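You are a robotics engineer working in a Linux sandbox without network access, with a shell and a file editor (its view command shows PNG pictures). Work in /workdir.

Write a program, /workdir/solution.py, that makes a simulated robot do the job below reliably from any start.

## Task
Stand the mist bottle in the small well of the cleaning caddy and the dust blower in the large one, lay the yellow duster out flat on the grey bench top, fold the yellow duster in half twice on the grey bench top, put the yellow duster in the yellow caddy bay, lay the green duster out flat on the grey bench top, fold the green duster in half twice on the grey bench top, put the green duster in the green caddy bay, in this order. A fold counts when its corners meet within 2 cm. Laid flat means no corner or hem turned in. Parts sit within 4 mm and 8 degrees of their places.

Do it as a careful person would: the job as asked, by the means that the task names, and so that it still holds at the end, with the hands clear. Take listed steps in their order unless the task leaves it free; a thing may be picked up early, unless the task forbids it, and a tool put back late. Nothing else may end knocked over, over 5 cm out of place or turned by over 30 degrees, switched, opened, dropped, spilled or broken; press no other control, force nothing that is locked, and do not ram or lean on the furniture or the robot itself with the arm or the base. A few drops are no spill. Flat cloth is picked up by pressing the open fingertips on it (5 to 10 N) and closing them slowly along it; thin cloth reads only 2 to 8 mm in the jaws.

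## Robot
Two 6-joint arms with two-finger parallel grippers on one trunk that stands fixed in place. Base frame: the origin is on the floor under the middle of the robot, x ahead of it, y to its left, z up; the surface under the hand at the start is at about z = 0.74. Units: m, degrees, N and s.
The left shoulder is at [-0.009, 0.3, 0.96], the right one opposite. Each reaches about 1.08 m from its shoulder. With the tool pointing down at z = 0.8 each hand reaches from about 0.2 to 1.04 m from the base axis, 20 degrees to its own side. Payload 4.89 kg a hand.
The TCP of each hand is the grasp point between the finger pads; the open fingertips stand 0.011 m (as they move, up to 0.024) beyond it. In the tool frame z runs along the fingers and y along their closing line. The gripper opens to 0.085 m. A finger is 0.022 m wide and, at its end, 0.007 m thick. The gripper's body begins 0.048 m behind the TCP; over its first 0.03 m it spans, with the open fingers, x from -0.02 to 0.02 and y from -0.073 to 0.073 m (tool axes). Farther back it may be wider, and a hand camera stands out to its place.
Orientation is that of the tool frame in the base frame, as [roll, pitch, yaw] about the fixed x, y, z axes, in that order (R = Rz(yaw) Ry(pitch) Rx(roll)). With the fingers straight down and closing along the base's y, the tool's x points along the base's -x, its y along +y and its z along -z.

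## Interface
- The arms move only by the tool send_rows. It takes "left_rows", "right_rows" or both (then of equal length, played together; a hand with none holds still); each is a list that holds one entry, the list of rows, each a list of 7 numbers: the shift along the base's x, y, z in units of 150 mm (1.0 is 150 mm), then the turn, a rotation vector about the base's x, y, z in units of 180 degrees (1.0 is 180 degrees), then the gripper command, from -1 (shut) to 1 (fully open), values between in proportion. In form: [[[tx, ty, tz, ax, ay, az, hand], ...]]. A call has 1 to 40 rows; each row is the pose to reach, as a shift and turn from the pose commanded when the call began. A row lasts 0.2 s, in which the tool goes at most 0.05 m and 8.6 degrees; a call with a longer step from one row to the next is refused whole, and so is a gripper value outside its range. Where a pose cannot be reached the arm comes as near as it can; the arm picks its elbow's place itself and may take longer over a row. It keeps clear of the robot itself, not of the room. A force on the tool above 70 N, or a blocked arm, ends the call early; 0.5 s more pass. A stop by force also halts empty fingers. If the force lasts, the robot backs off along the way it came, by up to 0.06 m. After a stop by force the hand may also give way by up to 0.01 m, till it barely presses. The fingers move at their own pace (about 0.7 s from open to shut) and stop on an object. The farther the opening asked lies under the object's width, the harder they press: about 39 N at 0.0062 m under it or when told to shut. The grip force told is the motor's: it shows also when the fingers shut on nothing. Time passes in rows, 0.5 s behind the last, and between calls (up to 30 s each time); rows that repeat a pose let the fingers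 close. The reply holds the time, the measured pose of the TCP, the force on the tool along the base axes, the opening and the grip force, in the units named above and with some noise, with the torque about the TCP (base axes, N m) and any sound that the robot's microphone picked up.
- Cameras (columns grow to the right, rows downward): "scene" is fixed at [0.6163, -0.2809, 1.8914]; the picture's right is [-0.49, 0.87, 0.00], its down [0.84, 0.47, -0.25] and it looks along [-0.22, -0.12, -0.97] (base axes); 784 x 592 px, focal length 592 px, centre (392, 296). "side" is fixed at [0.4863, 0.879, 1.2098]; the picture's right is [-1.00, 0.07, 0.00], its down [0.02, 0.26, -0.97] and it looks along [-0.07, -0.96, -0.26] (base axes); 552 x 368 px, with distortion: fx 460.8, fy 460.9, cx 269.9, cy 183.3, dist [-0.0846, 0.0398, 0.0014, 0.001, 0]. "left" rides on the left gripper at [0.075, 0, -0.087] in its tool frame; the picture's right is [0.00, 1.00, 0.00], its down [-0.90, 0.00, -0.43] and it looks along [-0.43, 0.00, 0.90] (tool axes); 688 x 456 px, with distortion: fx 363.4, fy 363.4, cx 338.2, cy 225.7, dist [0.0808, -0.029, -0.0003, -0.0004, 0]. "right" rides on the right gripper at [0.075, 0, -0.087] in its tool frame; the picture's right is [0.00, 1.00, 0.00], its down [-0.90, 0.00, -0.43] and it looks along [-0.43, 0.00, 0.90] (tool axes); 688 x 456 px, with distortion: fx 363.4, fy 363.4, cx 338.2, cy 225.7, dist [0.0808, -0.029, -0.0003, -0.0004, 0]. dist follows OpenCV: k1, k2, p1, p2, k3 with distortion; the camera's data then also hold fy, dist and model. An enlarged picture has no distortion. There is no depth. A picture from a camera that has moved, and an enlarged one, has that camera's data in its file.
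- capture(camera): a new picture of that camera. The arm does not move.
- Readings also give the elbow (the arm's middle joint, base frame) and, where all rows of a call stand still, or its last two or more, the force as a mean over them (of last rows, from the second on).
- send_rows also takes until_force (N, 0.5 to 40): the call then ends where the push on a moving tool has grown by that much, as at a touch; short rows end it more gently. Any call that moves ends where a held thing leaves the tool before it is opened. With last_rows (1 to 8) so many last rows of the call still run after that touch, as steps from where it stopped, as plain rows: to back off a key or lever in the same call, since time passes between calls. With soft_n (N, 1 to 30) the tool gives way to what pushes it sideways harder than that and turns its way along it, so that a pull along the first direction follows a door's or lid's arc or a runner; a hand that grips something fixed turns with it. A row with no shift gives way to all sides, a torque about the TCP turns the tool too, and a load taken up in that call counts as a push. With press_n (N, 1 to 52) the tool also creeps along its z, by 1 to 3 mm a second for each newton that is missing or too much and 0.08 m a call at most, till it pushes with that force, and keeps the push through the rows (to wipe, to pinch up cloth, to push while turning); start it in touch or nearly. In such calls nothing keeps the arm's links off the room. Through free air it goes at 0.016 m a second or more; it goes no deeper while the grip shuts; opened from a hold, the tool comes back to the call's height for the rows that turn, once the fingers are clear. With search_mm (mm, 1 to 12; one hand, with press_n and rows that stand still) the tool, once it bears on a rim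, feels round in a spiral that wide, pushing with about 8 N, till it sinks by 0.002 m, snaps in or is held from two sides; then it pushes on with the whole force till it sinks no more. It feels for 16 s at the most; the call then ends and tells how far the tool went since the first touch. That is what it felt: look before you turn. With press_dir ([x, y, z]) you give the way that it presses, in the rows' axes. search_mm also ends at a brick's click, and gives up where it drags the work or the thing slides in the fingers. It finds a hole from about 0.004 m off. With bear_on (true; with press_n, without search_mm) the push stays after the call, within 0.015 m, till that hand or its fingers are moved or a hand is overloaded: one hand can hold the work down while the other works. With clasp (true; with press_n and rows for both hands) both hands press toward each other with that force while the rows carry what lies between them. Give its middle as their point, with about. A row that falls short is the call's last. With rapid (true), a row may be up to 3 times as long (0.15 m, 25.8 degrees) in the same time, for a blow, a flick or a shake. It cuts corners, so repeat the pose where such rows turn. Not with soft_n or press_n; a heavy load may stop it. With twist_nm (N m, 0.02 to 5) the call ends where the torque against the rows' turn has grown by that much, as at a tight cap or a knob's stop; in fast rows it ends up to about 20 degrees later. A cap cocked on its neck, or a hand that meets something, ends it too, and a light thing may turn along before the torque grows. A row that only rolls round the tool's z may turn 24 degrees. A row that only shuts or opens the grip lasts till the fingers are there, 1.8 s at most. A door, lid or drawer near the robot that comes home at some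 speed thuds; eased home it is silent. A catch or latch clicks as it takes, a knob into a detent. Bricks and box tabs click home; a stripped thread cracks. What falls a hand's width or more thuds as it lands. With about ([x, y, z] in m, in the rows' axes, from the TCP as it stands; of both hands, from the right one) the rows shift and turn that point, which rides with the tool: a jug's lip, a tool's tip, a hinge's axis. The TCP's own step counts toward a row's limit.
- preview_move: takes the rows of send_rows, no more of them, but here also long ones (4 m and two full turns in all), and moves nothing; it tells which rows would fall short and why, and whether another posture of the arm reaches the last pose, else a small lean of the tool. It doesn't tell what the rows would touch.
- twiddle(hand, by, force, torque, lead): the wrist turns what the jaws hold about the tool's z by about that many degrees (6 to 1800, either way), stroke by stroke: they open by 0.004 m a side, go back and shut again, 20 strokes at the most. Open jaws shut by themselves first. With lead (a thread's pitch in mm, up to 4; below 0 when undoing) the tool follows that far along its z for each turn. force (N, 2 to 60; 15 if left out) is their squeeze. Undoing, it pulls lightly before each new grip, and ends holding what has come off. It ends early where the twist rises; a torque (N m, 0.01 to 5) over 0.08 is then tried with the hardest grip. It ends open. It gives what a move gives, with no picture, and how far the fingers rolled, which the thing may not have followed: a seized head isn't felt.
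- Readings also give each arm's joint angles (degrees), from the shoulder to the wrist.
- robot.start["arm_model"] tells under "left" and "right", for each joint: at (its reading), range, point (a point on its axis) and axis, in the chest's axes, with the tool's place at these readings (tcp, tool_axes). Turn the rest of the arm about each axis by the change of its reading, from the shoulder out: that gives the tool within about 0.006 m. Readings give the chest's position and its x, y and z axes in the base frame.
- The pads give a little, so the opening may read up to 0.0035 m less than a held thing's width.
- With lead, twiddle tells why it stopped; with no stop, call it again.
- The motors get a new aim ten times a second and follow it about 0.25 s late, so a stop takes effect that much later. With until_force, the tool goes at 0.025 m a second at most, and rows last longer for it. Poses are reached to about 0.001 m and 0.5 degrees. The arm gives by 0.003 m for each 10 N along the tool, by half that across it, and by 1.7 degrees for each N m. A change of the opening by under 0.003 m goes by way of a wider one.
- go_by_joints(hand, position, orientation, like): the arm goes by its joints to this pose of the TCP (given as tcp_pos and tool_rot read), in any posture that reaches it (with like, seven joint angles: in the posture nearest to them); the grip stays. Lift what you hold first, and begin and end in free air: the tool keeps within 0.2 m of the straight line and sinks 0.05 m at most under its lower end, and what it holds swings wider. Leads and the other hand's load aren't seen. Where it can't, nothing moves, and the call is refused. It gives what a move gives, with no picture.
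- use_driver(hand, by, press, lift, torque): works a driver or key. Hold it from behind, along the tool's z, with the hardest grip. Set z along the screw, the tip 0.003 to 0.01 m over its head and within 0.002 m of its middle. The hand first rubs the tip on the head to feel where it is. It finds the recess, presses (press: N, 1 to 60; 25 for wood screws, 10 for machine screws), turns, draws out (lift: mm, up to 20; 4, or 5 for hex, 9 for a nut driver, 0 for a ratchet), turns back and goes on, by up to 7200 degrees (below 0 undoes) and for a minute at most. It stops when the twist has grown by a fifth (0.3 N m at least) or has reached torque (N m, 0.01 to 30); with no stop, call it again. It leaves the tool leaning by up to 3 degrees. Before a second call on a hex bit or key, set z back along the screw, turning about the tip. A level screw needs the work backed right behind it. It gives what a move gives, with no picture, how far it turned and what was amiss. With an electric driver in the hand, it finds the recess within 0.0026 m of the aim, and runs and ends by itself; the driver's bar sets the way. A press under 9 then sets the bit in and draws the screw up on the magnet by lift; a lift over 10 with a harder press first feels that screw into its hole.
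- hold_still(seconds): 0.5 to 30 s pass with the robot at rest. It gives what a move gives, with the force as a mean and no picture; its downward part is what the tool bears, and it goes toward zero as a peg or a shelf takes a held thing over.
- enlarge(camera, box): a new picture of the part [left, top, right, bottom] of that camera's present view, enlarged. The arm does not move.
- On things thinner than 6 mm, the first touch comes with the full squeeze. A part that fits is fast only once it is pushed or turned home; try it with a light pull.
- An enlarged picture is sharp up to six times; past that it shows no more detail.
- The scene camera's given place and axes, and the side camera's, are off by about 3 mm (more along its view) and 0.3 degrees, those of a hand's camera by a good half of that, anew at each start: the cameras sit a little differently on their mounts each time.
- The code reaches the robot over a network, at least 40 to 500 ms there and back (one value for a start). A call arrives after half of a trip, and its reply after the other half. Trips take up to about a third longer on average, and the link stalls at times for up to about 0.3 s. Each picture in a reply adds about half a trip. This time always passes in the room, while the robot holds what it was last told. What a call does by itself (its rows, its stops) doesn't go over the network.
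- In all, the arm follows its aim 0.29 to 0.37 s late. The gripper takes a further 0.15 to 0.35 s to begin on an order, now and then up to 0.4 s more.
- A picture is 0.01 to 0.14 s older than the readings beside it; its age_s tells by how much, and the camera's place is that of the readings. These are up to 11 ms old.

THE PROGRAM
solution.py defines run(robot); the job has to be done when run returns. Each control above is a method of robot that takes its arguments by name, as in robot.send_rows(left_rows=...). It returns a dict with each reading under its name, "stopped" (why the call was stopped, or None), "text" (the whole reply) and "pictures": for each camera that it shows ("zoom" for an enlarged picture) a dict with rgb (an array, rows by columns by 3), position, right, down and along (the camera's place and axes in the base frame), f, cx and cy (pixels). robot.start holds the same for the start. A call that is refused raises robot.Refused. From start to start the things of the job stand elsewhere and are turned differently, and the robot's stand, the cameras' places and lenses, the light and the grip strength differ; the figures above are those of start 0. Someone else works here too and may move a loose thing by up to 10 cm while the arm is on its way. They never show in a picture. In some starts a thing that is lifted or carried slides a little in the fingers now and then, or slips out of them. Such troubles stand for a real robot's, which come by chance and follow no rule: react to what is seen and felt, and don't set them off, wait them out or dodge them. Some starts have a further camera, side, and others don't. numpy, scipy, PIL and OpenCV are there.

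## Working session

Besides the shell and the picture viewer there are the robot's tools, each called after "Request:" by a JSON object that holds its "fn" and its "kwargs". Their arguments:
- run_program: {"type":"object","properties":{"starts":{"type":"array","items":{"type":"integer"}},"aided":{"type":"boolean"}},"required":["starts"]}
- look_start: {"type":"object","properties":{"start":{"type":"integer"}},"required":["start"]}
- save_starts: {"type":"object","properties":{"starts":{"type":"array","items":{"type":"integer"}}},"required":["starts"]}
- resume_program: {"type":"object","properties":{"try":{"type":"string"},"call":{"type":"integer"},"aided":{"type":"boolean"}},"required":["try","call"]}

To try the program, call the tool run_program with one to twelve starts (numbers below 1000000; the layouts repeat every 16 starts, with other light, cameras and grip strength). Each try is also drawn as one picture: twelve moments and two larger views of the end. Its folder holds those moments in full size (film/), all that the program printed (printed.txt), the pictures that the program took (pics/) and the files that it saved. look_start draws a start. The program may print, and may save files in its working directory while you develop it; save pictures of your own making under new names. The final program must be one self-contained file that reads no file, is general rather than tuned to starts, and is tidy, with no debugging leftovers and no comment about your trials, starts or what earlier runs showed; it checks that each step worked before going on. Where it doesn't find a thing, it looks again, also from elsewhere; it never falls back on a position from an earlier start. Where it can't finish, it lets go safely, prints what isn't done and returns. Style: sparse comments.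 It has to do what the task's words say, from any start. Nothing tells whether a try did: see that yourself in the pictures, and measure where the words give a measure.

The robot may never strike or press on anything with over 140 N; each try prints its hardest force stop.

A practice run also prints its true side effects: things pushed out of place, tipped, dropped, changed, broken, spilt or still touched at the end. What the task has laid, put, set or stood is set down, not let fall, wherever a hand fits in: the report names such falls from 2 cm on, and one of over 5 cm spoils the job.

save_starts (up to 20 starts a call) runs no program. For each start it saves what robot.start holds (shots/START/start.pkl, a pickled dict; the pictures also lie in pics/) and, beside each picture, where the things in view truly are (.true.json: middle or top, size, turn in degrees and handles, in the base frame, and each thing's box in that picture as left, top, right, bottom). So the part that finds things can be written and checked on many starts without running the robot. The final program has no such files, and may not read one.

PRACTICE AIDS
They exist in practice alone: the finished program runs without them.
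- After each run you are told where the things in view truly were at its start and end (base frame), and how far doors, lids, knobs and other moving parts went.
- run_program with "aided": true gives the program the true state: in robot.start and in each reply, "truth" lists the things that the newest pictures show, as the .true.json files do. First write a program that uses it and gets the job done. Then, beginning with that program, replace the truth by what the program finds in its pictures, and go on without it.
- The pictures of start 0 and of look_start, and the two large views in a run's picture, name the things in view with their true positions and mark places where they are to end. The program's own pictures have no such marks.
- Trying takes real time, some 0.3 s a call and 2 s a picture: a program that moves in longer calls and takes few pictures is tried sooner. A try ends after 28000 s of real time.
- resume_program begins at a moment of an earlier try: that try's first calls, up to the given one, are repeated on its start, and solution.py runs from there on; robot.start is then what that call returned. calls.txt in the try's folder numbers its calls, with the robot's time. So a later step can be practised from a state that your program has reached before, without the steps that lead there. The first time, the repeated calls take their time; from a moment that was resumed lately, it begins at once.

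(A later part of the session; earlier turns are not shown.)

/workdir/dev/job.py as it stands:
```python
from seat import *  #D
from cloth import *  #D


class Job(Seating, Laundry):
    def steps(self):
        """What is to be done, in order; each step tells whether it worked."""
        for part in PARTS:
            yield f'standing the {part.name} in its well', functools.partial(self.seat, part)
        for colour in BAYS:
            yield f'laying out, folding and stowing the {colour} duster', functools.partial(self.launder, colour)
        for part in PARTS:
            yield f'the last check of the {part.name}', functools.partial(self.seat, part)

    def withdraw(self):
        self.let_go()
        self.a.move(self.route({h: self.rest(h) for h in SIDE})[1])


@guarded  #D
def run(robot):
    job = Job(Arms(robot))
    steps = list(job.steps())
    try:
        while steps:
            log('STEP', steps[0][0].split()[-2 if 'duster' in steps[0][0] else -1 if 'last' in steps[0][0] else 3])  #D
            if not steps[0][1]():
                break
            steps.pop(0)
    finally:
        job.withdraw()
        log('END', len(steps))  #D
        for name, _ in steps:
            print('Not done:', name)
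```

```bash
cd /workdir; cat dev/sight.py; cat dev/dbg.py; cat /tmp/f3.py /tmp/feas.py; cat dev/fake.py
```

```text
from dbg import *  #D
RIM = TOP + 0.026
FLOOR = TOP + 0.004
BAYS = {'yellow': vec(0.0965, -0.037, 0), 'green': vec(-0.0965, -0.037, 0)}
BAY = (0.194, 0.196)
TUB, TUB_TOP = (0.4, 0.2), TOP + 0.05
BASKET, BASKET_TOP = (0.44, 0.28), TOP + 0.07
TONES = ('none', 'white', 'black', *HUES)
# What a painted tone (row) earns on a pixel's tone (column); a black pixel may be a finger in front of it.
MARKS = np.array([[0] * 7, [0, 0, 0] + [-0.7] * 4, [0, -1, 1] + [-0.5] * 4,
                  *([0, -0.5, 0] + [1 if i == j else -0.5 for j in range(4)] for i in range(4))])

Pose = namedtuple('Pose', 'p R')


def lathe(*rings):
    return np.array([way(a) * r + UP * h for h, r in rings for a in range(0, 360, 24)])


def cuboid(slab, low):
    x, y, long, wide, c, s, top, _ = slab
    return np.array([(x + c * a - s * b, y + s * a + c * b, z - TOP) for a in (-long, long) for b in (-wide, wide) for z in (low, top)])


def border(middle, size, rounding=0.0):
    """Points along a rectangle, without its corners."""
    half = np.array(size) / 2
    return np.array([middle + way(90 * k) * half[k % 2] + way(90 * k + 90) * t
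                     for k in range(4) for t in np.arange(rounding - half[1 - k % 2], half[1 - k % 2] - rounding, 0.004)])


def climb(score, steps):
    """The change, of about the size of these steps, that scores best."""
    x = np.zeros(len(steps))
    for size in (1, -0.3):
        simplex = x + size * np.vstack([np.zeros(len(x)), np.eye(len(x))])
        x = minimize(lambda x: -score(x * steps), x, method='Nelder-Mead',
                     options=dict(initial_simplex=simplex, xatol=0.02, fatol=np.inf, maxfev=50 * len(x))).x
    return x * steps


class Sighting:
    """A picture of a thing's surroundings, each pixel sorted by its tone."""

    def __init__(self, picture, middle, half, n):
        view = self.view = picture.toward(middle, half, n)
        bright = view.rgb.max(2)
        dark = bright < np.clip(0.68 * cv2.morphologyEx(bright, cv2.MORPH_CLOSE, np.ones((19, 19))), 58, 100)
        self.tones = np.select([bright == 0, *(coloured(view.rgb, colour) for colour in HUES), dark],
                               [TONES.index(tone) for tone in ('none', *HUES, 'black')], TONES.index('white')).astype(np.uint8)

    def marks(self, shape, pose):
        """The marks for the pixels that the shape would cover, by its tone there and theirs."""
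        view, canvas = self.view, np.zeros_like(self.tones)
        eye = (view.pos - pose.p) @ pose.R
        q = (shape.points - eye) @ (view.axes @ pose.R).T
        uv = ((q[:, :2] / q[:, 2:] * view.f + view.centre) * 16).astype(np.int32)
        for k in np.argsort(-((shape.middles - eye) ** 2).sum(1)):
            cv2.fillConvexPoly(canvas, cv2.convexHull(uv[shape.ends[k]:shape.ends[k + 1]]), shape.tones[k], shift=4)
        self.canvas = canvas  #D
        return MARKS * cv2.calcHist([canvas, self.tones], [0, 1], None, [len(TONES)] * 2, [0, len(TONES)] * 2)


class Shape:
    """A rigid thing made of painted convex parts."""

    def __init__(self, parts, middle, half, n):
        self.middle, self.half, self.n = middle, half, n
        self.tones = [TONES.index(tone) for tone, _ in parts]
        self.points = np.vstack([points for _, points in parts])
        self.middles = np.array([points.mean(0) for _, points in parts])
        self.ends = np.cumsum([0] + [len(points) for _, points in parts])

    def sightings(self, pictures, pose):
        return [Sighting(picture, pose.p + pose.R @ self.middle, self.half, self.n) for picture in pictures]

    def score(self, sightings, pose):
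        return sum(s.marks(self, pose).sum() for s in sightings)

    def quality(self, sightings, pose):
        """Near 1 where the pictures show the thing in this pose."""
        marks = sum(s.marks(self, pose) for s in sightings)
        return float(marks.sum() / (np.abs(marks).sum() + 0.003 * self.n ** 2))

    def fit(self, pictures, pose, steps):
        """The quality and the best pose nearby; steps give the freedom in x, y, z and in turns about the thing's own axes."""
        sightings, free = self.sightings(pictures, pose), np.flatnonzero(steps)

        def moved(change):
            x = np.zeros(6)
            x[free] = change
            R = pose.R @ cv2.Rodrigues(x[3:])[0]
            return Pose(pose.p + x[:3] + (pose.R - R) @ self.middle, R)

        best = moved(climb(lambda x: self.score(sightings, moved(x)), np.array(steps)[free]))
        self.last = sightings  #D
        return self.quality(sightings, best), best


Grip = namedtuple('Grip', 'height width angle depth cost')


class Part(Shape):
    """A round thing that belongs in a well of the caddy."""

    def __init__(self, name, colour, sections, well, grips):
        painted = next(lathe(*rings) for tone, *rings in sections if tone == colour)
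        super().__init__([(tone, lathe(*rings)) for tone, *rings in sections], UP * painted[:, 2].mean(), 0.1, 220)
        self.name, self.colour, self.well, self.grips = name, colour, well, grips
        self.rings = sorted({ring for _, *rings in sections for ring in rings})
        self.radius = max(r for _, r in self.rings)
        self.balls = np.array([(0, 0, max(h, r), r) for h, r in self.rings])

    def blocks(self, pose):
        axis = pose.R[:, 2]
        return [block(pose.p + axis * h, (0, 0), 0, pose.p[2] + axis[2] * h + r * norm(axis[:2]), r) for h, r in self.rings]

    def refit(self, pictures, pose):
        return self.fit(pictures, pose, (0.005, 0.005, 0.005, 0.12, 0.12, 0))

    def flipped(self, pose):
        R = pose.R @ np.diag([1.0, -1.0, -1.0])
        return Pose(pose.p + (pose.R - R) @ self.middle, R)

    def guesses(self, pictures):
        """A standing and a lying pose for each patch of its colour, each with its score."""
        for picture in pictures:
            _, _, stats, middles = cv2.connectedComponentsWithStats(coloured(picture.rgb, self.colour).astype(np.uint8))
            for area, uv in zip(stats[1:, 4], middles[1:]):
                p, q = picture.onto(uv, FLOOR + self.middle[2]), picture.onto(uv, TOP + 0.023)
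                if 0.0001 < area * (norm(p - picture.pos) / picture.f[0]) ** 2 < 0.006 and 0.2 < p[0] < 1.05 and abs(p[1]) < 0.95:
                    sightings = self.sightings(pictures, Pose(p - self.middle, np.eye(3)))
                    standing = [Pose(p - self.middle + unit((p - picture.pos) * XY) * s, np.eye(3)) for s in (0, 0.008, 0.016, 0.024)]
                    lying = [Pose(q - R @ self.middle, R) for R in (turn(way(a), 90) for a in range(0, 180, 30))]
                    for poses in (standing, lying):
                        yield max(((self.score(sightings, pose), pose) for pose in poses), key=lambda x: x[0])

    def search(self, pictures, near=None):
        """(quality, pose) for where it may be, best first; with near, only round that pose."""
        poses, guesses = [near] if near else [], sorted(self.guesses(pictures), key=lambda x: -x[0])
        for score, pose in guesses:
            alike = [other for other in poses if (other.R[2, 2] > 0.5) == (pose.R[2, 2] > 0.5)]
            if (len(alike) < 2 and score > 0.4 * guesses[0][0] and not (near and norm(pose.p - near.p) > 0.2)
                    and all(norm(pose.p - other.p) > 0.02 for other in alike)):
                poses.append(pose)
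        found = [self.refit(pictures, pose) for pose in poses + [self.flipped(pose) for pose in poses if pose.R[2, 2] < 0.5]]
        found = [(quality, pose) for quality, pose in found if quality > 0.25 and -0.01 < self.lowest(pose) - TOP < 0.022]
        return sorted(found, key=lambda x: -x[0] * sum(s.marks(self, x[1]).sum() / s.view.f[0] ** 2 for s in self.sightings(pictures, x[1])))

    def lowest(self, pose):
        return min(pose.p[2] + pose.R[2, 2] * h - r * norm(pose.R[:2, 2]) for h, r in self.rings)


BOTTLE = Part('mist bottle', 'blue',
              [('white', (0, 0.0185), (0.02, 0.0185)), ('blue', (0.02, 0.0185), (0.043, 0.0185), (0.067, 0.0185)),
               ('white', (0.067, 0.0185), (0.079, 0.0185), (0.088, 0.01)), ('blue', (0.088, 0.01), (0.1015, 0.01)),
               ('white', (0.1015, 0.007), (0.113, 0.007))], vec(-0.15, 0.101, 0),
              [Grip(0.066, 0.037, 0, 0.015, 0), *(Grip(0.058, 0.037, angle, 0.01, angle / 400) for angle in (45, 58, 72)),
               Grip(0.102, 0.02, 62, 0.013, 0.8), Grip(0.102, 0.02, 75, 0.016, 0.8)])
BLOWER = Part('dust blower', 'red',
              [('red', (0, 0.018), (0.005, 0.022), (0.015, 0.0245), (0.03, 0.0255), (0.048, 0.0237), (0.063, 0.0185), (0.075, 0.008)),
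               ('black', (0.075, 0.0053), (0.096, 0.0034), (0.118, 0.0015))], vec(-0.06, 0.101, 0),
              [Grip(0.044, 0.05, angle, 0.012, angle / 500) for angle in (42, 50, 57, 67, 77)] + [Grip(0.09, 0.009, 75, 0.014, 2)])
PLATE = block((0.0965, 0.098), (0.194, 0.074), 0, TOP + 0.012)
CADDY = Shape([(colour, cuboid(wall, FLOOR)) for colour, middle in BAYS.items() for wall in frame(middle, BAY, 0, RIM, 0.004)]
              + [('none', cuboid(PLATE, TOP))], vec(-0.03, 0, 0.02), 0.28, 480)


def lit(rgb):
    return cv2.cvtColor(rgb, cv2.COLOR_RGB2HSV)[..., 2] > 45


def ridges(rgb, sign=1, width=3):
    """How much each pixel stands out as a thin bright line, or (sign < 0) a dark one."""
    grey = sign * blur(shade(rgb), 0.8)
    clear = cv2.erode(lit(rgb).astype(np.uint8), disc(5))
    return np.minimum(cv2.morphologyEx(grey, cv2.MORPH_TOPHAT, disc(width)) / 0.08, 1) * clear


def streaks(rgb, colour):
    mask = coloured(rgb, colour).astype(np.float32)
    return blur(mask, 1) - blur(mask, 8)


BENCH = Grid((0.12, -1.05), (1.16, 0.75), 0.002)


def locate(layers, yaws):
    """The mean response and the level pose at which each layer's points fall best on its map of the bench."""
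    soft, best = [(blur(response, 2.5), points) for response, points in layers], None
    for yaw in yaws:
        total = 0
        for response, points in soft:
            kernel = np.zeros((91, 91), np.float32)
            kernel[tuple(np.round(45 - (points @ turn(UP, yaw).T)[:, :2] / BENCH.res / 3).astype(int).T)] = 1
            total = total + cv2.filter2D(response[::3, ::3], -1, kernel / kernel.sum(), borderType=cv2.BORDER_CONSTANT)
        _, value, _, cell = cv2.minMaxLoc(total)
        if not best or value > best[0]:
            best = value, vec(*BENCH.place(3 * np.array(cell)), yaw)

    def score(maps, x, y, yaw):
        return np.mean([ndimage.map_coordinates(response, BENCH.cell(points @ turn(UP, yaw).T + (x, y, 0)).T[::-1], order=1).mean()
                        for response, points in maps])

    found = best[1]
    for maps in (soft, layers):
        found = found + climb(lambda change: score(maps, *(found + change)), vec(0.002, 0.002, 1))
    return score(layers, *found), Pose(at(found, TOP), turn(UP, found[2]))


def overhead(pictures, z, response):
    """The pictures' mean response at each place of the bench, at height z."""
    shown = [picture.flat(BENCH, z) for picture in pictures]
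    return sum(map(response, shown)).astype(np.float32) / np.maximum(1, sum(lit(rgb).astype(np.float32) for rgb in shown))


def find_caddy(pictures):
    layers = [(overhead(pictures, RIM - 0.004, functools.partial(streaks, colour=colour)), border(middle, np.subtract(BAY, 0.004)))
              for colour, middle in BAYS.items()]
    return CADDY.fit(pictures, locate(layers, range(-40, 41, 4))[1], (0.003, 0.003, 0, 0, 0, 0.015))


def find_tub(pictures):
    blue = overhead(pictures, TUB_TOP, lambda rgb: coloured(rgb, 'blue') - 0.5 * lit(rgb))
    edge = [border(vec(0, 0, 0), np.add(TUB, more), 0.03) for more in (-0.012, 0.012, -0.003)]
    return locate([(2 * blue, edge[0]), (-2 * blue, edge[1]), (overhead(pictures, TUB_TOP, ridges), edge[2])], range(-90, 90, 3))


def find_basket(pictures):
    return locate([(overhead(pictures, BASKET_TOP, ridges), border(vec(0, 0, 0), np.subtract(BASKET, 0.004), 0.025))], range(-90, 90, 3))


def find_heap(pictures, colour, basket):
    """The middle of the largest patch of a duster's colour outside the basket, or None."""
    mask = overhead(pictures, TOP + 0.015, functools.partial(coloured, colour=colour)) > 0.4
    points = BENCH.points(TOP)
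    if basket is not None:
        mask &= np.linalg.norm(points - basket, axis=2) > BASKET[0] / 2
    mask = largest(cv2.morphologyEx(mask.astype(np.uint8), cv2.MORPH_OPEN, disc(0.018 / BENCH.res)))
    return points[mask].mean(0).astype(float) if mask.sum() * BENCH.res ** 2 > 0.003 else None


def find_walls(pictures):
    """The response, and how far ahead and to the right the dark lines at the walls' feet run."""
    dark, points = overhead(pictures, TOP, functools.partial(ridges, sign=-1, width=5)), BENCH.points(TOP)
    x, y = points[:, 0, 0], points[0, :, 1]
    ahead = np.percentile(dark[:, np.abs(y + 0.2) < 0.45], 35, axis=1) * (x > 0.85)
    wall = x[ahead >= 0.6 * ahead.max()].min()
    beside = np.percentile(dark[(x > 0.4) & (x < wall)], 65, axis=0) * (y < -0.6)
    log('walls', ahead.max(), beside.max())  #D
    return ahead.max(), float(wall), float(y[beside.argmax()]) if beside.max() > 0.25 else -2.0
import sys,os,re,time,json,pickle
sys.path.insert(0,'/workdir/dev')
from lib import *
import lib
_f=None; T0=time.time(); CALLS=[0]; NOW=[0.0]
def start_no():
    m=re.search(r'start(\d+)',os.getcwd()); return int(m.group(1)) if m else 0
def fmt(x):
    if isinstance(x,np.ndarray): return np.array2string(x,precision=3,suppress_small=True,separator=',').replace(' ','').replace('\n','')
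    if isinstance(x,(float,np.floating)): return f'{x:.4g}'
    if isinstance(x,(list,tuple)): return '('+' '.join(map(fmt,x))+')'
    if isinstance(x,dict): return '{'+' '.join(f'{k}:{fmt(v)}' for k,v in x.items())+'}'
    return str(x)
def log(*a):
    global _f
    if _f is None: _f=open('log.txt','a')
    print(f'[{NOW[0]:.0f}|{time.time()-T0:.0f}|c{CALLS[0]}]',*map(fmt,a),file=_f,flush=True)
KNOWN=('stops so far','time_s','left_','right_','chest','left joints allow','right joints allow')
TRUTH=[None]
def note(self,r):
    CALLS[0]+=1
    if 'truth' in r: TRUTH[0]=r['truth']
    if 'left_tcp_pos' in r:
        self.now=r; NOW[0]=r['time_s']
        for l in r['text'].split('\n'):
            if not l.startswith(KNOWN) and 'as much as was asked' not in l and l.strip(): log('   note:',l[:200])
    return r
lib.Arms.note=note
def thing(name,truth=None):
    return next((t for t in (truth or TRUTH[0] or []) if t['name']==name),None)
def state(a,h):
    r=a.now; return f"{h} {r[h+'_tcp_pos']} {r[h+'_tool_rot']} F{r.get(h+'_mean force',r[h+'_force'])} w={r[h+'_grip_width']} ff={r[h+'_finger_force']}"
def save(name,rgb): cv2.imwrite(name,rgb[...,::-1])
def load(f):
    d=json.load(open(f[:-4]+'.json')); d['rgb']=cv2.imread(f)[...,::-1].copy(); return Picture(d)
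def draw(r,marks=(),top=0.03,ticks=True):
    col=cv2.applyColorMap(np.clip(r.height/top*255,0,255).astype(np.uint8),cv2.COLORMAP_TURBO)[...,::-1].copy()
    col[~r.sure]=col[~r.sure]//2; col[~r.mask]=0
    im=r.rgb.copy(); g=r.grid
    if ticks:
        for x in np.arange(0,1.2,0.05):
            for y in np.arange(-1,1,0.05):
                u=g.cell(vec(x,y)).astype(int); cv2.circle(im,tuple(map(int,u)),1,(255,0,0),-1)
                if abs(x)<1e-6: cv2.putText(im,f'{y:.2f}',(int(u[0])-14,12),0,0.35,(255,0,0))
                if abs(y)<1e-6: cv2.putText(im,f'{x:.2f}',(2,int(u[1])+4),0,0.35,(255,0,0))
    for m in marks:
        if m[0]=='o': cv2.circle(im,tuple(map(int,g.cell(m[1]))),5,m[2],1)
        if m[0]=='l': cv2.line(im,tuple(map(int,g.cell(m[1]))),tuple(map(int,g.cell(m[2]))),m[3],2)
        if m[0]=='t': cv2.putText(im,m[2],tuple(map(int,g.cell(m[1]))),0,0.7,(0,0,255),2)
        if m[0]=='T': cv2.putText(im,m[2],tuple(map(int,g.cell(m[1]))),0,0.9,(0,0,255),2)
    return np.hstack([im,col])

def guarded(f):
    def run(robot):
        try: f(robot)
        except Exception:
            import traceback
            log('CRASH',traceback.format_exc())
            if os.environ.get('FAKE'): raise
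            print('crash, see log')
    return run

def peeker(robot,a):
    n=[0]
    def peek(points=None):
        cam='side' if 'side' in robot.start['pictures'] else 'scene'
        pic=Picture(robot.start['pictures'][cam]); c=at(a.pos('right')+vec(0,0.04,0),0.84) if points is None else points
        uv=pic.project(c); H,W=pic.rgb.shape[:2]; w=0.22*pic.f[0]/norm(c-pic.pos); h=w*H/W
        m=np.clip(uv,[w,h],[W-w,H-h]); box=[int(x) for x in (m[0]-w,m[1]-h,m[0]+w,m[1]+h)]
        n[0]+=1; save(f'P{n[0]:02d}.png',a.note(robot.enlarge(camera=cam,box=box))['pictures']['zoom']['rgb'])
    return peek


def true_pose(part):
    t=thing(part.name)
    return t and ('TRUE',np.array(t['centre']),t.get('tilt'))
SHOTS=[0]
def shot(shape,pictures,pose):
    out=[]
    for s in shape.sightings(pictures,pose):
        s.marks(shape,pose); im=s.view.rgb.copy(); c=s.canvas
        im[(c!=np.roll(c,1,0))|(c!=np.roll(c,1,1))]=(255,0,255); out.append(im)
    SHOTS[0]+=1; save(f'S{SHOTS[0]:02d}.png',np.hstack(out))
from feas import *
import time
class V:
    def __init__(s,q): s.quad=q
    def facing(s,d): return Duster.facing(s,d)
    def halfway(s,k,inset):
        a,b=s.quad[k%4],s.quad[(k+1)%4]; return (a+b)/2+cross(UP,unit(b-a))*inset
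def rect(c,a,b,ang): return np.array([c+turn(UP,ang)@vec(x*a/2,y*b/2,0) for x,y in((1,1),(-1,1),(-1,-1),(1,-1))])
class Stop(Exception): pass
for L in map(int,sys.argv[1].split(',')):
    w=world(L); w.mark=lambda *a:0; w.pinch=lambda *a,**k:0
    def lay(plan,course):
        P['show']=1; print('  ',{h:(round(wrap(s.yaw)),s.lean) for h,s in plan.items()},'tilt',course.keywords['tilt'],end=' '); st=course(plan); P['show']=0
    w.lay=lay
    print(L,w.near)
    for name,q in [('1',rect(vec(w.near+0.17+dx,w.mid+dy,0),.29,.29,ang)) for dx,dy,ang in((0,0,0),(0.02,0.03,-12),(0.02,-0.03,12))]+[('2',rect(vec(w.near+0.05+dx,w.mid,0)+way(ang)*0.0735,.147,.29,ang)) for dx,ang in((0,10),(0.02,4),(-0.01,16))]:
        t=time.time()
        try: (w.first_fold if name=='1' else w.second_fold)(V(q))
        except Mishap as e: print('   ',name,e)
import sys,os,pickle,glob,json; sys.path.insert(0,'/workdir/dev'); os.chdir('/tmp')
from job import *
import dbg,hands,cloth,sight
for m in (hands,cloth,sight): m.log=lambda *a:0
def world(L):
    st=pickle.load(open(f'/workdir/shots/{L}/start.pkl','rb'))
    class R: start=st
    w=Job(Arms(R)); S=[Picture(d).balanced() for d in pickle.load(open(f'/workdir/dev/data/O{L}.pkl','rb'))]
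    f=f'/tmp/w{L}.pkl'
    if os.path.exists(f): w.__dict__.update(pickle.load(open(f,'rb')))
    else:
        w.overview=lambda:S; w.take_stock(); del w.overview
        for part in PARTS: w.place_part(part,[Pose(w.well(part),np.eye(3))])
        pickle.dump({k:getattr(w,k) for k in('room','caddy','near','wall','mid')},open(f,'wb'))
    w.a.now=dict(st)
    for h in SIDE: w.a.now[h+'_tcp_pos']=w.rest(h)[0][0]; w.a.now[h+'_tool_rot']=[180,0,180]
    return w
if __name__=='__main__':
  for L in (0,3,5):
    w=world(L); print('layout',L,round(w.near,3),round(w.wall,3),round(w.mid,3),w.caddy.p.round(3))
    for ang in (180,165,150,135,120,-165,-150,-135,-120,0,-30,30):
        u=way(ang); half=0.145*abs(u[1])+0.0725*abs(u[0]); c=vec(w.near+0.02+half,w.mid,0)
        spine,hems=c+u*0.06,c-u*0.052; across=cross(u,UP)
        for name,sl in (('slant',(0.13,0.01)),):
            spots=[[Spot(p,across,0,0,s)] for p,s in ((spine,-u*sl[0]),(hems,u*sl[1]))]
            got=list(itertools.islice(w.plans(spots,0.045),2))
            print(' ',ang,name,[(round(k,2),{h:(round(wrap(s.yaw)),s.lean,'S' if norm(s.middle-spine)<1e-6 else 'H') for h,s in p.items()},round(gap(*[s.balls for s in p.values()]),3)) for k,p in got])
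"""Kinematic stand-in for smoke tests: python3 dev/fake.py layout"""
import sys,os,pickle,json,glob,runpy,copy
sys.path.insert(0,'/workdir/dev'); os.environ['FAKE']='1'
from lib import *
L=int(sys.argv[1]); d=f'/tmp/fake/000_start{L}'; os.system(f'rm -rf {d}; mkdir -p {d}'); os.chdir(d)
class Refused(Exception): pass
class Fake:
    Refused=Refused
    def __init__(s):
        s.start=pickle.load(open(f'/workdir/shots/{L%16}/start.pkl','rb')); T={}
        for f in glob.glob(f'/workdir/shots/{L%16}/pics/*.true.json'):
            for t in json.load(open(f))['things']: T[t['name']]=t
        s.start['truth']=list(T.values()); s.cx,s.cy=T['grey bench top']['top'][:2]; s.mid=min(0,T['grey bench top']['top'][1]+0.23)
        s.p={h:np.array(s.start[h+'_tcp_pos']) for h in SIDE}; s.R={h:Rot.from_euler('xyz',s.start[h+'_tool_rot'],degrees=True).as_matrix() for h in SIDE}
        s.start['pictures']={k:v for k,v in s.start['pictures'].items()}
        s.w={h:0.085 for h in SIDE}; s.t=0; s.k=0; s.rng=np.random.default_rng(L)
        s.tex=blur(s.rng.normal(size=(1500,1500)).astype(np.float32),1.2)*0.15+1; s.tex=np.maximum(s.tex,0.5)
    def reply(s,**kw):
        r={'stopped':None,'text':'','time_s':s.t,'pictures':{}}
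        for h in SIDE:
            r.update({h+'_tcp_pos':s.p[h].round(4).tolist(),h+'_tool_rot':Rot.from_matrix(s.R[h]).as_euler('xyz',degrees=True).round(1).tolist(),h+'_force':[0,0,0],h+'_moment':[0,0,0],h+'_grip_width':max(s.w[h],0.0034),h+'_finger_force':40*(s.w[h]<0.003)})
        return {**r,**kw}
    def send_rows(s,left_rows=None,right_rows=None,**kw):
        json.dumps([left_rows,right_rows,kw]); n=set()
        for h,rows in (('left',left_rows),('right',right_rows)):
            if not rows: continue
            rows=np.array(rows[0]); n.add(len(rows)); assert 1<=len(rows)<=40 and np.abs(rows[:,6]).max()<=1
            full=np.vstack([np.zeros(7),rows]); k=3 if kw.get('rapid') else 1
            assert np.linalg.norm(np.diff(full[:,:3],axis=0),axis=1).max()*0.15<=0.0501*k,'step'
            rs=Rot.from_rotvec(full[:,3:6]*np.pi); assert np.degrees((rs[1:]*rs[:-1].inv()).magnitude()).max()<=8.61*k,'turn'
            if kw.get('until_force'): rows=rows[:max(1,len(rows)//6)]
            for r in rows:
                p=s.p[h]+r[:3]*0.15; R=Rot.from_rotvec(r[3:6]*np.pi).as_matrix()@s.R[h]; sp,ro=stretch(h,p,R)
                if sp>0.82 or abs(ro)>175: print('  far',h,p.round(3),round(sp,3),round(ro)); break
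            r=rows[-1]; s.p[h]=s.p[h]+r[:3]*0.15; s.R[h]=Rot.from_rotvec(r[3:6]*np.pi).as_matrix()@s.R[h]; s.w[h]=(r[6]+1)*0.0425
        assert len(n)==1; s.t+=0.7+0.2*n.pop()
        g=gap(*[body(h,s.p[h],s.R[h],s.w[h]) for h in SIDE])
        if g<0: print('  arms close',g,s.p)
        if kw.get('press_n'): s.k+=1
        return s.reply()
    def hold_still(s,seconds): s.t+=seconds; return s.reply()
    def pic(s,c,box=None):
        if c not in SIDE: return s.start['pictures'][c]
        R=s.R[c]; d=dict(position=s.p[c]+R@vec(.075,0,-.087),right=R@vec(0,1,0),down=R@unit(vec(-.9,0,-.43)),along=R@unit(vec(-.43,0,.9)),f=363.4,cx=338.2,cy=225.7,rgb=None)
        if box:
            k=688/(box[2]-box[0]); d.update(f=363.4*k,cx=(338.2-box[0])*k,cy=(225.7-box[1])*k)
        uv=np.stack(np.meshgrid(np.arange(688.),np.arange(456.)),-1); P=Picture(d).onto(uv,0.743)
        rng=np.random.default_rng(L*100+s.k); q=np.array([[-1,-1],[1,-1],[1,1],[-1,1]])*0.145
        q=q*(1-rng.random((4,1))*rng.choice([0.03,0.15,0.3,0.7]))+vec(s.cx+0.21,-0.02)
        log=open('log.txt').read() if os.path.exists('log.txt') else ''; log=log[log.rfind('STEP'):]; green=log.startswith('STEP green'); log=log[max(0,log.rfind('REDO')):]
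        if log.count('FOLD ')==1: q=np.array([[-1,-.5],[1,-.5],[1,.5],[-1,.5]])@turn(UP,80)[:2,:2]*0.145+vec(s.cx+0.035+0.1225,s.mid+0.012)
        if log.count('FOLD ')>=2: q=np.array([[-1,-1],[1,-1],[1,1],[-1,1]])*0.0725+vec(s.cx+0.035+0.055+0.0725,s.mid)
        if 'trail' not in log: q=np.array([way(x)[:2] for x in range(0,360,30)])*0.08+next(t['centre'][:2] for t in s.start['truth'] if t['name']==('green' if green else 'yellow')+' duster')
        if 'STOW' in log: q=np.array([[-1,-1],[1,-1],[1,1],[-1,1]])*0.07+vec(s.cx-0.16+(-0.0965 if green else 0.0965),s.cy+0.035)
        cell=lambda p:(np.asarray(p)[...,:2]+vec(0,1))*750
        m=np.zeros((1500,1500),np.uint8); cv2.fillPoly(m,[cell(q).astype(np.int32)],1)
        u=cell(P).astype(np.float32); T=cv2.remap(s.tex*m,u[...,0],u[...,1],1)[...,None]
        d['rgb']=np.clip(np.where(T>0.4,T*(vec(60,150,80) if green else vec(190,160,40)),150),0,255).astype(np.uint8); return d
    def capture(s,camera): return s.reply(pictures={camera:s.pic(camera)})
    def enlarge(s,camera,box): json.dumps(box); return s.reply(pictures={'zoom':s.pic(camera,box)})
import job,hands
S=[Picture(d).balanced() for d in pickle.load(open(f'/workdir/dev/data/O{L%16}.pkl','rb'))]
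_ov=hands.Lookout.overview
hands.Lookout.overview=lambda s:(_ov(s),S)[1]; hands.Lookout.check_caddy=lambda s,p:0
_ts=hands.Lookout.take_stock
def ts(s):
    _ts(s)
    for part in job.PARTS: s.place_part(part,[job.Pose(s.well(part),np.eye(3))])
hands.Lookout.take_stock=ts; job.Seating.seat=lambda s,p:True
f=Fake(); runpy.run_path('/workdir/solution.py')['run'](f); print('ok',L,round(f.t))
```

```bash
cd /workdir; sed -n 425,445p dev/cloth.py; cat dev/seat.py
```

```text
        opened = {h: (p - inner[h] * (opening / 2 + 0.006), R, jaw(opening)) for h, (p, R, _) in level.items()}
        neat = (max(abs(R[2, 1]) for _, R, _ in level.values()) < 0.04
                and self.clearance({h: [level[h], opened[h]] for h in SIDE}, steps[-2]) > 0)
        self.carry(steps[0], speed=0.15)
        self.carry(*steps[1:4], speed=0.55, rapid=True)
        self.carry(level if neat else steps[4], speed=0.08)
        log('laid', neat, state(a, 'left'), state(a, 'right'))  #D
        if neat:
            self.unpinch(inner, opening, 0.006)
        else:
            a.move({h: [(None, None, jaw(0.025))] for h in SIDE})
        return d

    def shake_out(self, v, widest, opening, force):
        """Spread the cloth from two holds no wider apart than given, or else trail it from one; tell the width."""
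        choice = self.choose(v, opening, widest)
        if choice:
            self.mark(v, 'spread', choice[0])  #D
            self.pinch(choice[0], opening, force=force)
            return self.spread(*choice, opening)
        holds = v.holds()
from hands import *  #D
HOVER = RIM + 0.018 - FLOOR
BACK = 0.07
MARGINS = (0.016, 0.008, 0.005)

Hold = namedtuple('Hold', 'cost hand grip opening p R')


def settled(part, pose, leeway):
    """The pose set upright or level if it nearly is; unless it is upright, rolled so that its x points upward."""
    axis, middle = pose.R[:, 2], pose.p + pose.R @ part.middle
    if degrees(righting(axis)) < leeway:
        return Pose(middle - part.middle, np.eye(3))
    axis = unit(axis * XY) if abs(axis[2]) < 0.06 else axis
    y = unit(cross(axis, UP))
    pose = Pose(middle - axis * part.middle[2], np.c_[cross(y, axis), y, axis])
    return Pose(pose.p + UP * max(0, TOP - part.lowest(pose)), pose.R)


class Seating(Lookout):
    """Stands the bottle and the blower in their wells."""

    def find(self, part):
        """Its pose from close by: where it was last seen, or else wherever it shows from above."""
        for afresh in (False, True, True):
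            if afresh:
                self.take_stock()
            for guess in self.guesses[part]:
                pictures = self.inspect(guess.p + guess.R @ part.middle)
                if norm(guess.p - self.well(part)) < 0.03:
                    self.check_caddy(pictures)
                found = part.search(pictures, guess)
                log('found', part.name, [(q, p.p, p.R[:, 2]) for q, p in found[:2]], true_pose(part)); found and shot(part, pictures, found[0][1])  #D
                if found and found[0][0] > 0.5:
                    self.place_part(part, [settled(part, found[0][1], 6)])
                    return self.guesses[part][0]
        raise Mishap(f'the {part.name} is out of sight')

    def seated(self, part, pose):
        off = pose.p - self.well(part)
        log('off', off * 1000)  #D
        return norm(off * XY) < 0.007 and off[2] < 0.008 and pose.R[2, 2] > 0.995

    def holds(self, part, pose, hand, grip, flip, margins, slack=0.0):
        """The ways for a hand to come at a part in this pose with one kind of grip, going this far into the room's margins."""
        axis, floor, found = pose.R[:, 2], part.lowest(pose), []
        for azimuth in range(0, 360, 15 if axis[2] > 0.5 else 10):
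            y = cross(axis, pose.R @ way(azimuth))
            z = turn(y, grip.angle) @ -axis
            p, R = pose.p + axis * grip.height - z * grip.depth, np.c_[cross(flip * y, z), flip * y, z]
            if z[2] > -0.2 or not (easy(hand, p, R) and easy(hand, p - z * BACK, R)):
                continue
            options = []
            for margin in margins:
                opening = min(0.085, grip.width + 2 * margin)
                balls = np.vstack([body(hand, p, R, opening), gripper(p, R, grip.width), gripper(p - z * BACK / 2, R, opening),
                                   body(hand, p - z * BACK, R, opening)])
                fingertip = balls[:, 3] < 0.013
                gaps = self.room.gaps(balls, [part.name]) + slack
                if (gaps > np.where(fingertip, -0.008, 0.002)).all() and (balls[:, 2] - balls[:, 3] > np.where(fingertip, floor - 0.005, TOP + 0.01)).all():
                    cost = (grip.cost + abs(y[2]) + max(0, -R[2, 0]) + abs(stretch(hand, p, R)[1]) / 400
                            + 30 * np.maximum(0, 0.012 - gaps).sum() + 40 * (margins[0] - margin))
                    options.append(Hold(cost, hand, grip, opening, p, R))
                    if gaps.min() > 0.012:
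                        break
            found += sorted(options, key=lambda hold: hold.cost)[:1]
        return found

    def slack(self, part, pose):
        """How far the part itself lies within the room's margins."""
        return np.clip(-1.3 * self.room.gaps(placed(part.balls, *pose), [part.name]).min(), 0, 0.018)

    def approach(self, hold):
        back = hold.p - hold.R[:, 2] * BACK
        high = at(back, max(back[2], TOP + 0.17))
        return {hold.hand: [(high, reaching(hold.hand, high, hold.R, 0.812), jaw(hold.opening)), (back, hold.R)],
                OTHER[hold.hand]: self.rest(OTHER[hold.hand])}

    def carrying(self, part, pose, start, end):
        """The lowest clear way from a hold to over the well, or None."""
        hand, axis = start.hand, pose.R[:, 2]
        load = placed(placed(part.balls, pose.p - start.p, pose.R), 0, start.R.T)
        aside = cross(cross(axis, -start.R[:, 2]), axis) * (1 - axis[2]) * 0.04
        for level in (RIM + 0.03, TOP + 0.135):
            z = end.p[2] - FLOOR + level
            path = [(at(start.p + aside, z), start.R, SHUT), (at(end.p, z), end.R), (end.p + UP * HOVER,)]
            if self.clearance({hand: path[1:]}, {hand: path[0], OTHER[hand]: self.rest(OTHER[hand])[0]}, {hand: load}, [part.name]) > 0.004:
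                return path
        return None

    def plan(self, part, pose):
        """A hold on the part and the way to take it upright to over its well, or None."""
        home, options = Pose(self.well(part), np.eye(3)), []
        for hand, grip, flip in itertools.product(SIDE, part.grips, (1, -1)):
            starts = self.holds(part, pose, hand, grip, flip, MARGINS, self.slack(part, pose)) if grip.angle or flip > 0 else []
            for end in self.holds(part, home, hand, grip, flip, (0.006,)) if starts else []:
                roll = stretch(hand, end.p, end.R)[1]
                options += [(start.cost + end.cost + degrees(end.R @ start.R.T) / 150 + 0.15 * self.chance.random(), start, end)
                            for start in starts if abs(stretch(hand, start.p, start.R)[1] - roll) < 150]
        log('slack', self.slack(part, pose), len(options), [(o[0], o[1].hand, o[1].grip[::2]) for o in sorted(options, key=lambda option: option[0])[:3]])  #D
        unfit = set()
        for _, start, end in sorted(options, key=lambda option: option[0])[:400]:
            if {id(start), id(end)} & unfit:
                continue
            views = self.views(OTHER[end.hand], home.p + UP * (HOVER + 0.03), body(end.hand, end.p + UP * HOVER, end.R, 0.05))
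            if not views or views[0][0] > 1.8:
                unfit.add(id(end))
            elif self.route(self.approach(start))[0] <= 0:
                unfit.add(id(start))
            elif path := self.carrying(part, pose, start, end):
                log('plan', len(options), _, start.hand, start.grip, start.opening, start.R[:, 2], start.R[:, 0], '->', end.R[:, 2], end.R[:, 0], 'z', path[0][0][2], 'views', views[0][0], len(unfit))  #D
                return start, path
        return None

    def shift(self, part, pose):
        """A hold on the part, and the way to take it as it is to over the open bench."""
        grips = [*part.grips, part.grips[0]._replace(height=part.middle[2], angle=90, depth=0.008, cost=0)]
        holds = [hold for hand, grip, flip in itertools.product(SIDE, grips, (1, -1))
                 for hold in self.holds(part, pose, hand, grip, flip, MARGINS, self.slack(part, pose))]
        place = vec(self.near + 0.1, self.mid + self.chance.uniform(-0.12, 0.02), 0)
        for hold in sorted(holds, key=lambda hold: hold.cost + 0.3 * self.chance.random())[:30]:
            p = hold.p + place - (pose.p + pose.R @ part.middle) * XY + UP * (TOP + HOVER - part.lowest(pose))
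            path = [(hold.p + UP * 0.08, hold.R, SHUT), (at(p, hold.p[2] + 0.08),), (p,)]
            load = {hold.hand: placed(placed(part.balls, pose.p - hold.p, pose.R), 0, hold.R.T)}
            start = {hold.hand: path[0], OTHER[hold.hand]: self.rest(OTHER[hold.hand])[0]}
            if self.route(self.approach(hold))[0] > 0 and self.clearance({hold.hand: path[1:]}, start, load, [part.name]) > 0.004:
                log('shift', hold.hand, hold.grip, hold.R[:, 2], p)  #D
                return hold, path
        raise Mishap(f'no hold on the {part.name} within reach')

    def gripping(self, hold, stopped=None):
        if stopped or abs(self.a.width(hold.hand) - hold.grip.width) > 0.008:
            raise Mishap(stopped or 'it is not in the fingers')

    def pick(self, part, pose, hold):
        a, hand = self.a, hold.hand
        self.travel(self.approach(hold), hold=2)
        quality, seen = part.fit([a.see(hand).balanced()], pose, (0.004, 0.004, 0, 0, 0, 0))
        log('own view', quality, (seen.p - pose.p) * 1000, true_pose(part)); shot(part, [s.view for s in part.last], seen)  #D
        if quality < 0.4 or norm(seen.p - pose.p) > 0.008:
            raise Mishap(f'the {part.name} has moved')
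        p = hold.p + (seen.p - pose.p) / 2
        a.move({hand: [(p,)]}, speed=0.025, until_force=5)
        log('at', state(a, hand))  #D
        if norm(a.pos(hand) - p) > 0.009:
            self.release(hand, hold.opening)
            raise Mishap('the fingers met something')
        self.gripping(hold, a.move({hand: [(None, None, SHUT)]}))
        log('shut', state(a, hand))  #D

    def lower(self, hand, depth):
        """Let a held thing down till it touches; tell how far short of this depth that was."""
        start = self.a.pos(hand)
        self.a.move({hand: [(start - UP * (depth + 0.005),)]}, speed=0.012, until_force=3)
        log('lowered', depth, start[2] - self.a.pos(hand)[2], state(self.a, hand))  #D
        return depth - start[2] + self.a.pos(hand)[2]

    def release(self, hand, opening):
        a = self.a
        a.move({hand: [(None, None, jaw(opening))]})
        a.move({hand: [(a.pos(hand) - a.rot(hand)[:, 2] * BACK,)]}, speed=0.08)

    def insert(self, part, hold):
        """Have the other hand see how the part hangs, set it true over its well and lower it in."""
        a, hand = self.a, hold.hand
        for _ in range(5):
            guess = Pose(self.well(part) + UP * HOVER, np.eye(3))
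            try:
                pictures = self.inspect(guess.p + UP * 0.03, hand)
            except Mishap as e:  #D
                log('MISHAP view', e)  #D
            #F except Mishap:
                continue
            self.gripping(hold)
            self.check_caddy(pictures)
            quality, pose = part.refit(pictures, guess)
            if quality < 0.6:
                quality, pose = part.refit(pictures, pose)
            log('in hand', quality, (pose.p - self.well(part) - UP * HOVER) * 1000, degrees(righting(pose.R[:, 2])), true_pose(part), 'well', self.well(part)); shot(part, pictures, pose)  #D
            if quality < 0.45:
                continue
            pose = settled(part, pose, 1.5)
            R, foot = righting(pose.R[:, 2]), self.well(part) + UP * HOVER
            p = foot + R @ (a.pos(hand) - pose.p)
            if degrees(R) > 50 or self.room.gap(gripper(p, R @ a.rot(hand))) < 0:
                break
            self.gripping(hold, a.move({hand: [(p, R @ a.rot(hand))]}, speed=0.05, hold=2))
            if degrees(R) < 8 and norm(foot - pose.p) < 0.015:
                if self.lower(hand, HOVER) > 0.008:
                    a.play({hand: [a.pose(hand)] * 3}, press_n=6, search_mm=4, press_dir=[0, 0, -1])
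                    log('searched', p - a.pos(hand), state(a, hand))  #D
                if p[2] - a.pos(hand)[2] > HOVER - 0.008:
                    self.release(hand, hold.grip.width + 0.012)
                    return self.place_part(part, [Pose(self.well(part), np.eye(3))])
                self.gripping(hold, a.move({hand: [(p,)]}, speed=0.05))
        raise Mishap(f'the {part.name} does not go into its well')

    def put_down(self, part, hold):
        """Open the hand, having set down on the nearest free place what it may still hold."""
        a, hand = self.a, hold.hand
        if a.grip[hand] != SHUT:
            return
        if a.width(hand) > 0.003:
            self.room[part.name] = []
            here, R = a.pos(hand), a.rot(hand)
            low = max(0, here[2] - TOP - hold.grip.height - hold.grip.depth - 0.025)
            for p in (here + way(angle) * far for far in (0, 0.04, 0.08, 0.12, 0.16, 0.2) for angle in range(0, 360, 30)):
                balls = np.vstack([body(hand, p - UP * (low + 0.02), R, 0.07), [*at(p + R[:, 2] * hold.grip.depth, TOP), 0.04]])
                if low < 0.005 or p[0] > 0.33 and easy(hand, p, R) and self.room.gap(balls) > 0:
                    a.move({OTHER[hand]: self.route({OTHER[hand]: self.rest(OTHER[hand])})[1][OTHER[hand]]})
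                    a.move({hand: [(p,)]}, speed=0.1)
                    break
            self.lower(hand, a.pos(hand)[2] - TOP - 0.02)
        self.release(hand, hold.grip.width + 0.016)
        self.place_part(part, [])

    def seat(self, part, tries=8):
        """Tell whether the part could be stood in its well."""
        for left in range(tries, -1, -1):
            hold = None
            try:
                pose = self.find(part)
                if self.seated(part, pose):
                    return True
                if left:
                    direct = self.plan(part, pose)
                    hold, path = direct or self.shift(part, pose)
                    self.pick(part, pose, hold)
                    self.room[part.name] = []
                    self.gripping(hold, self.a.move({hold.hand: path[:1]}, speed=0.08))
                    self.gripping(hold, self.a.move({hold.hand: path[1:]}, speed=0.12, hold=1))
                    if direct:
                        self.insert(part, hold)
                    else:
                        self.lower(hold.hand, HOVER + 0.01)
                        self.release(hold.hand, hold.grip.width + 0.016)
                        self.place_part(part, [Pose(pose.p + path[-1][0] - hold.p - UP * HOVER, pose.R)])
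            except Mishap as e:  #D
                log('MISHAP', e, state(self.a, 'left'), state(self.a, 'right'))  #D
            #F except Mishap:
                if hold:
                    self.put_down(part, hold)
        return False
```

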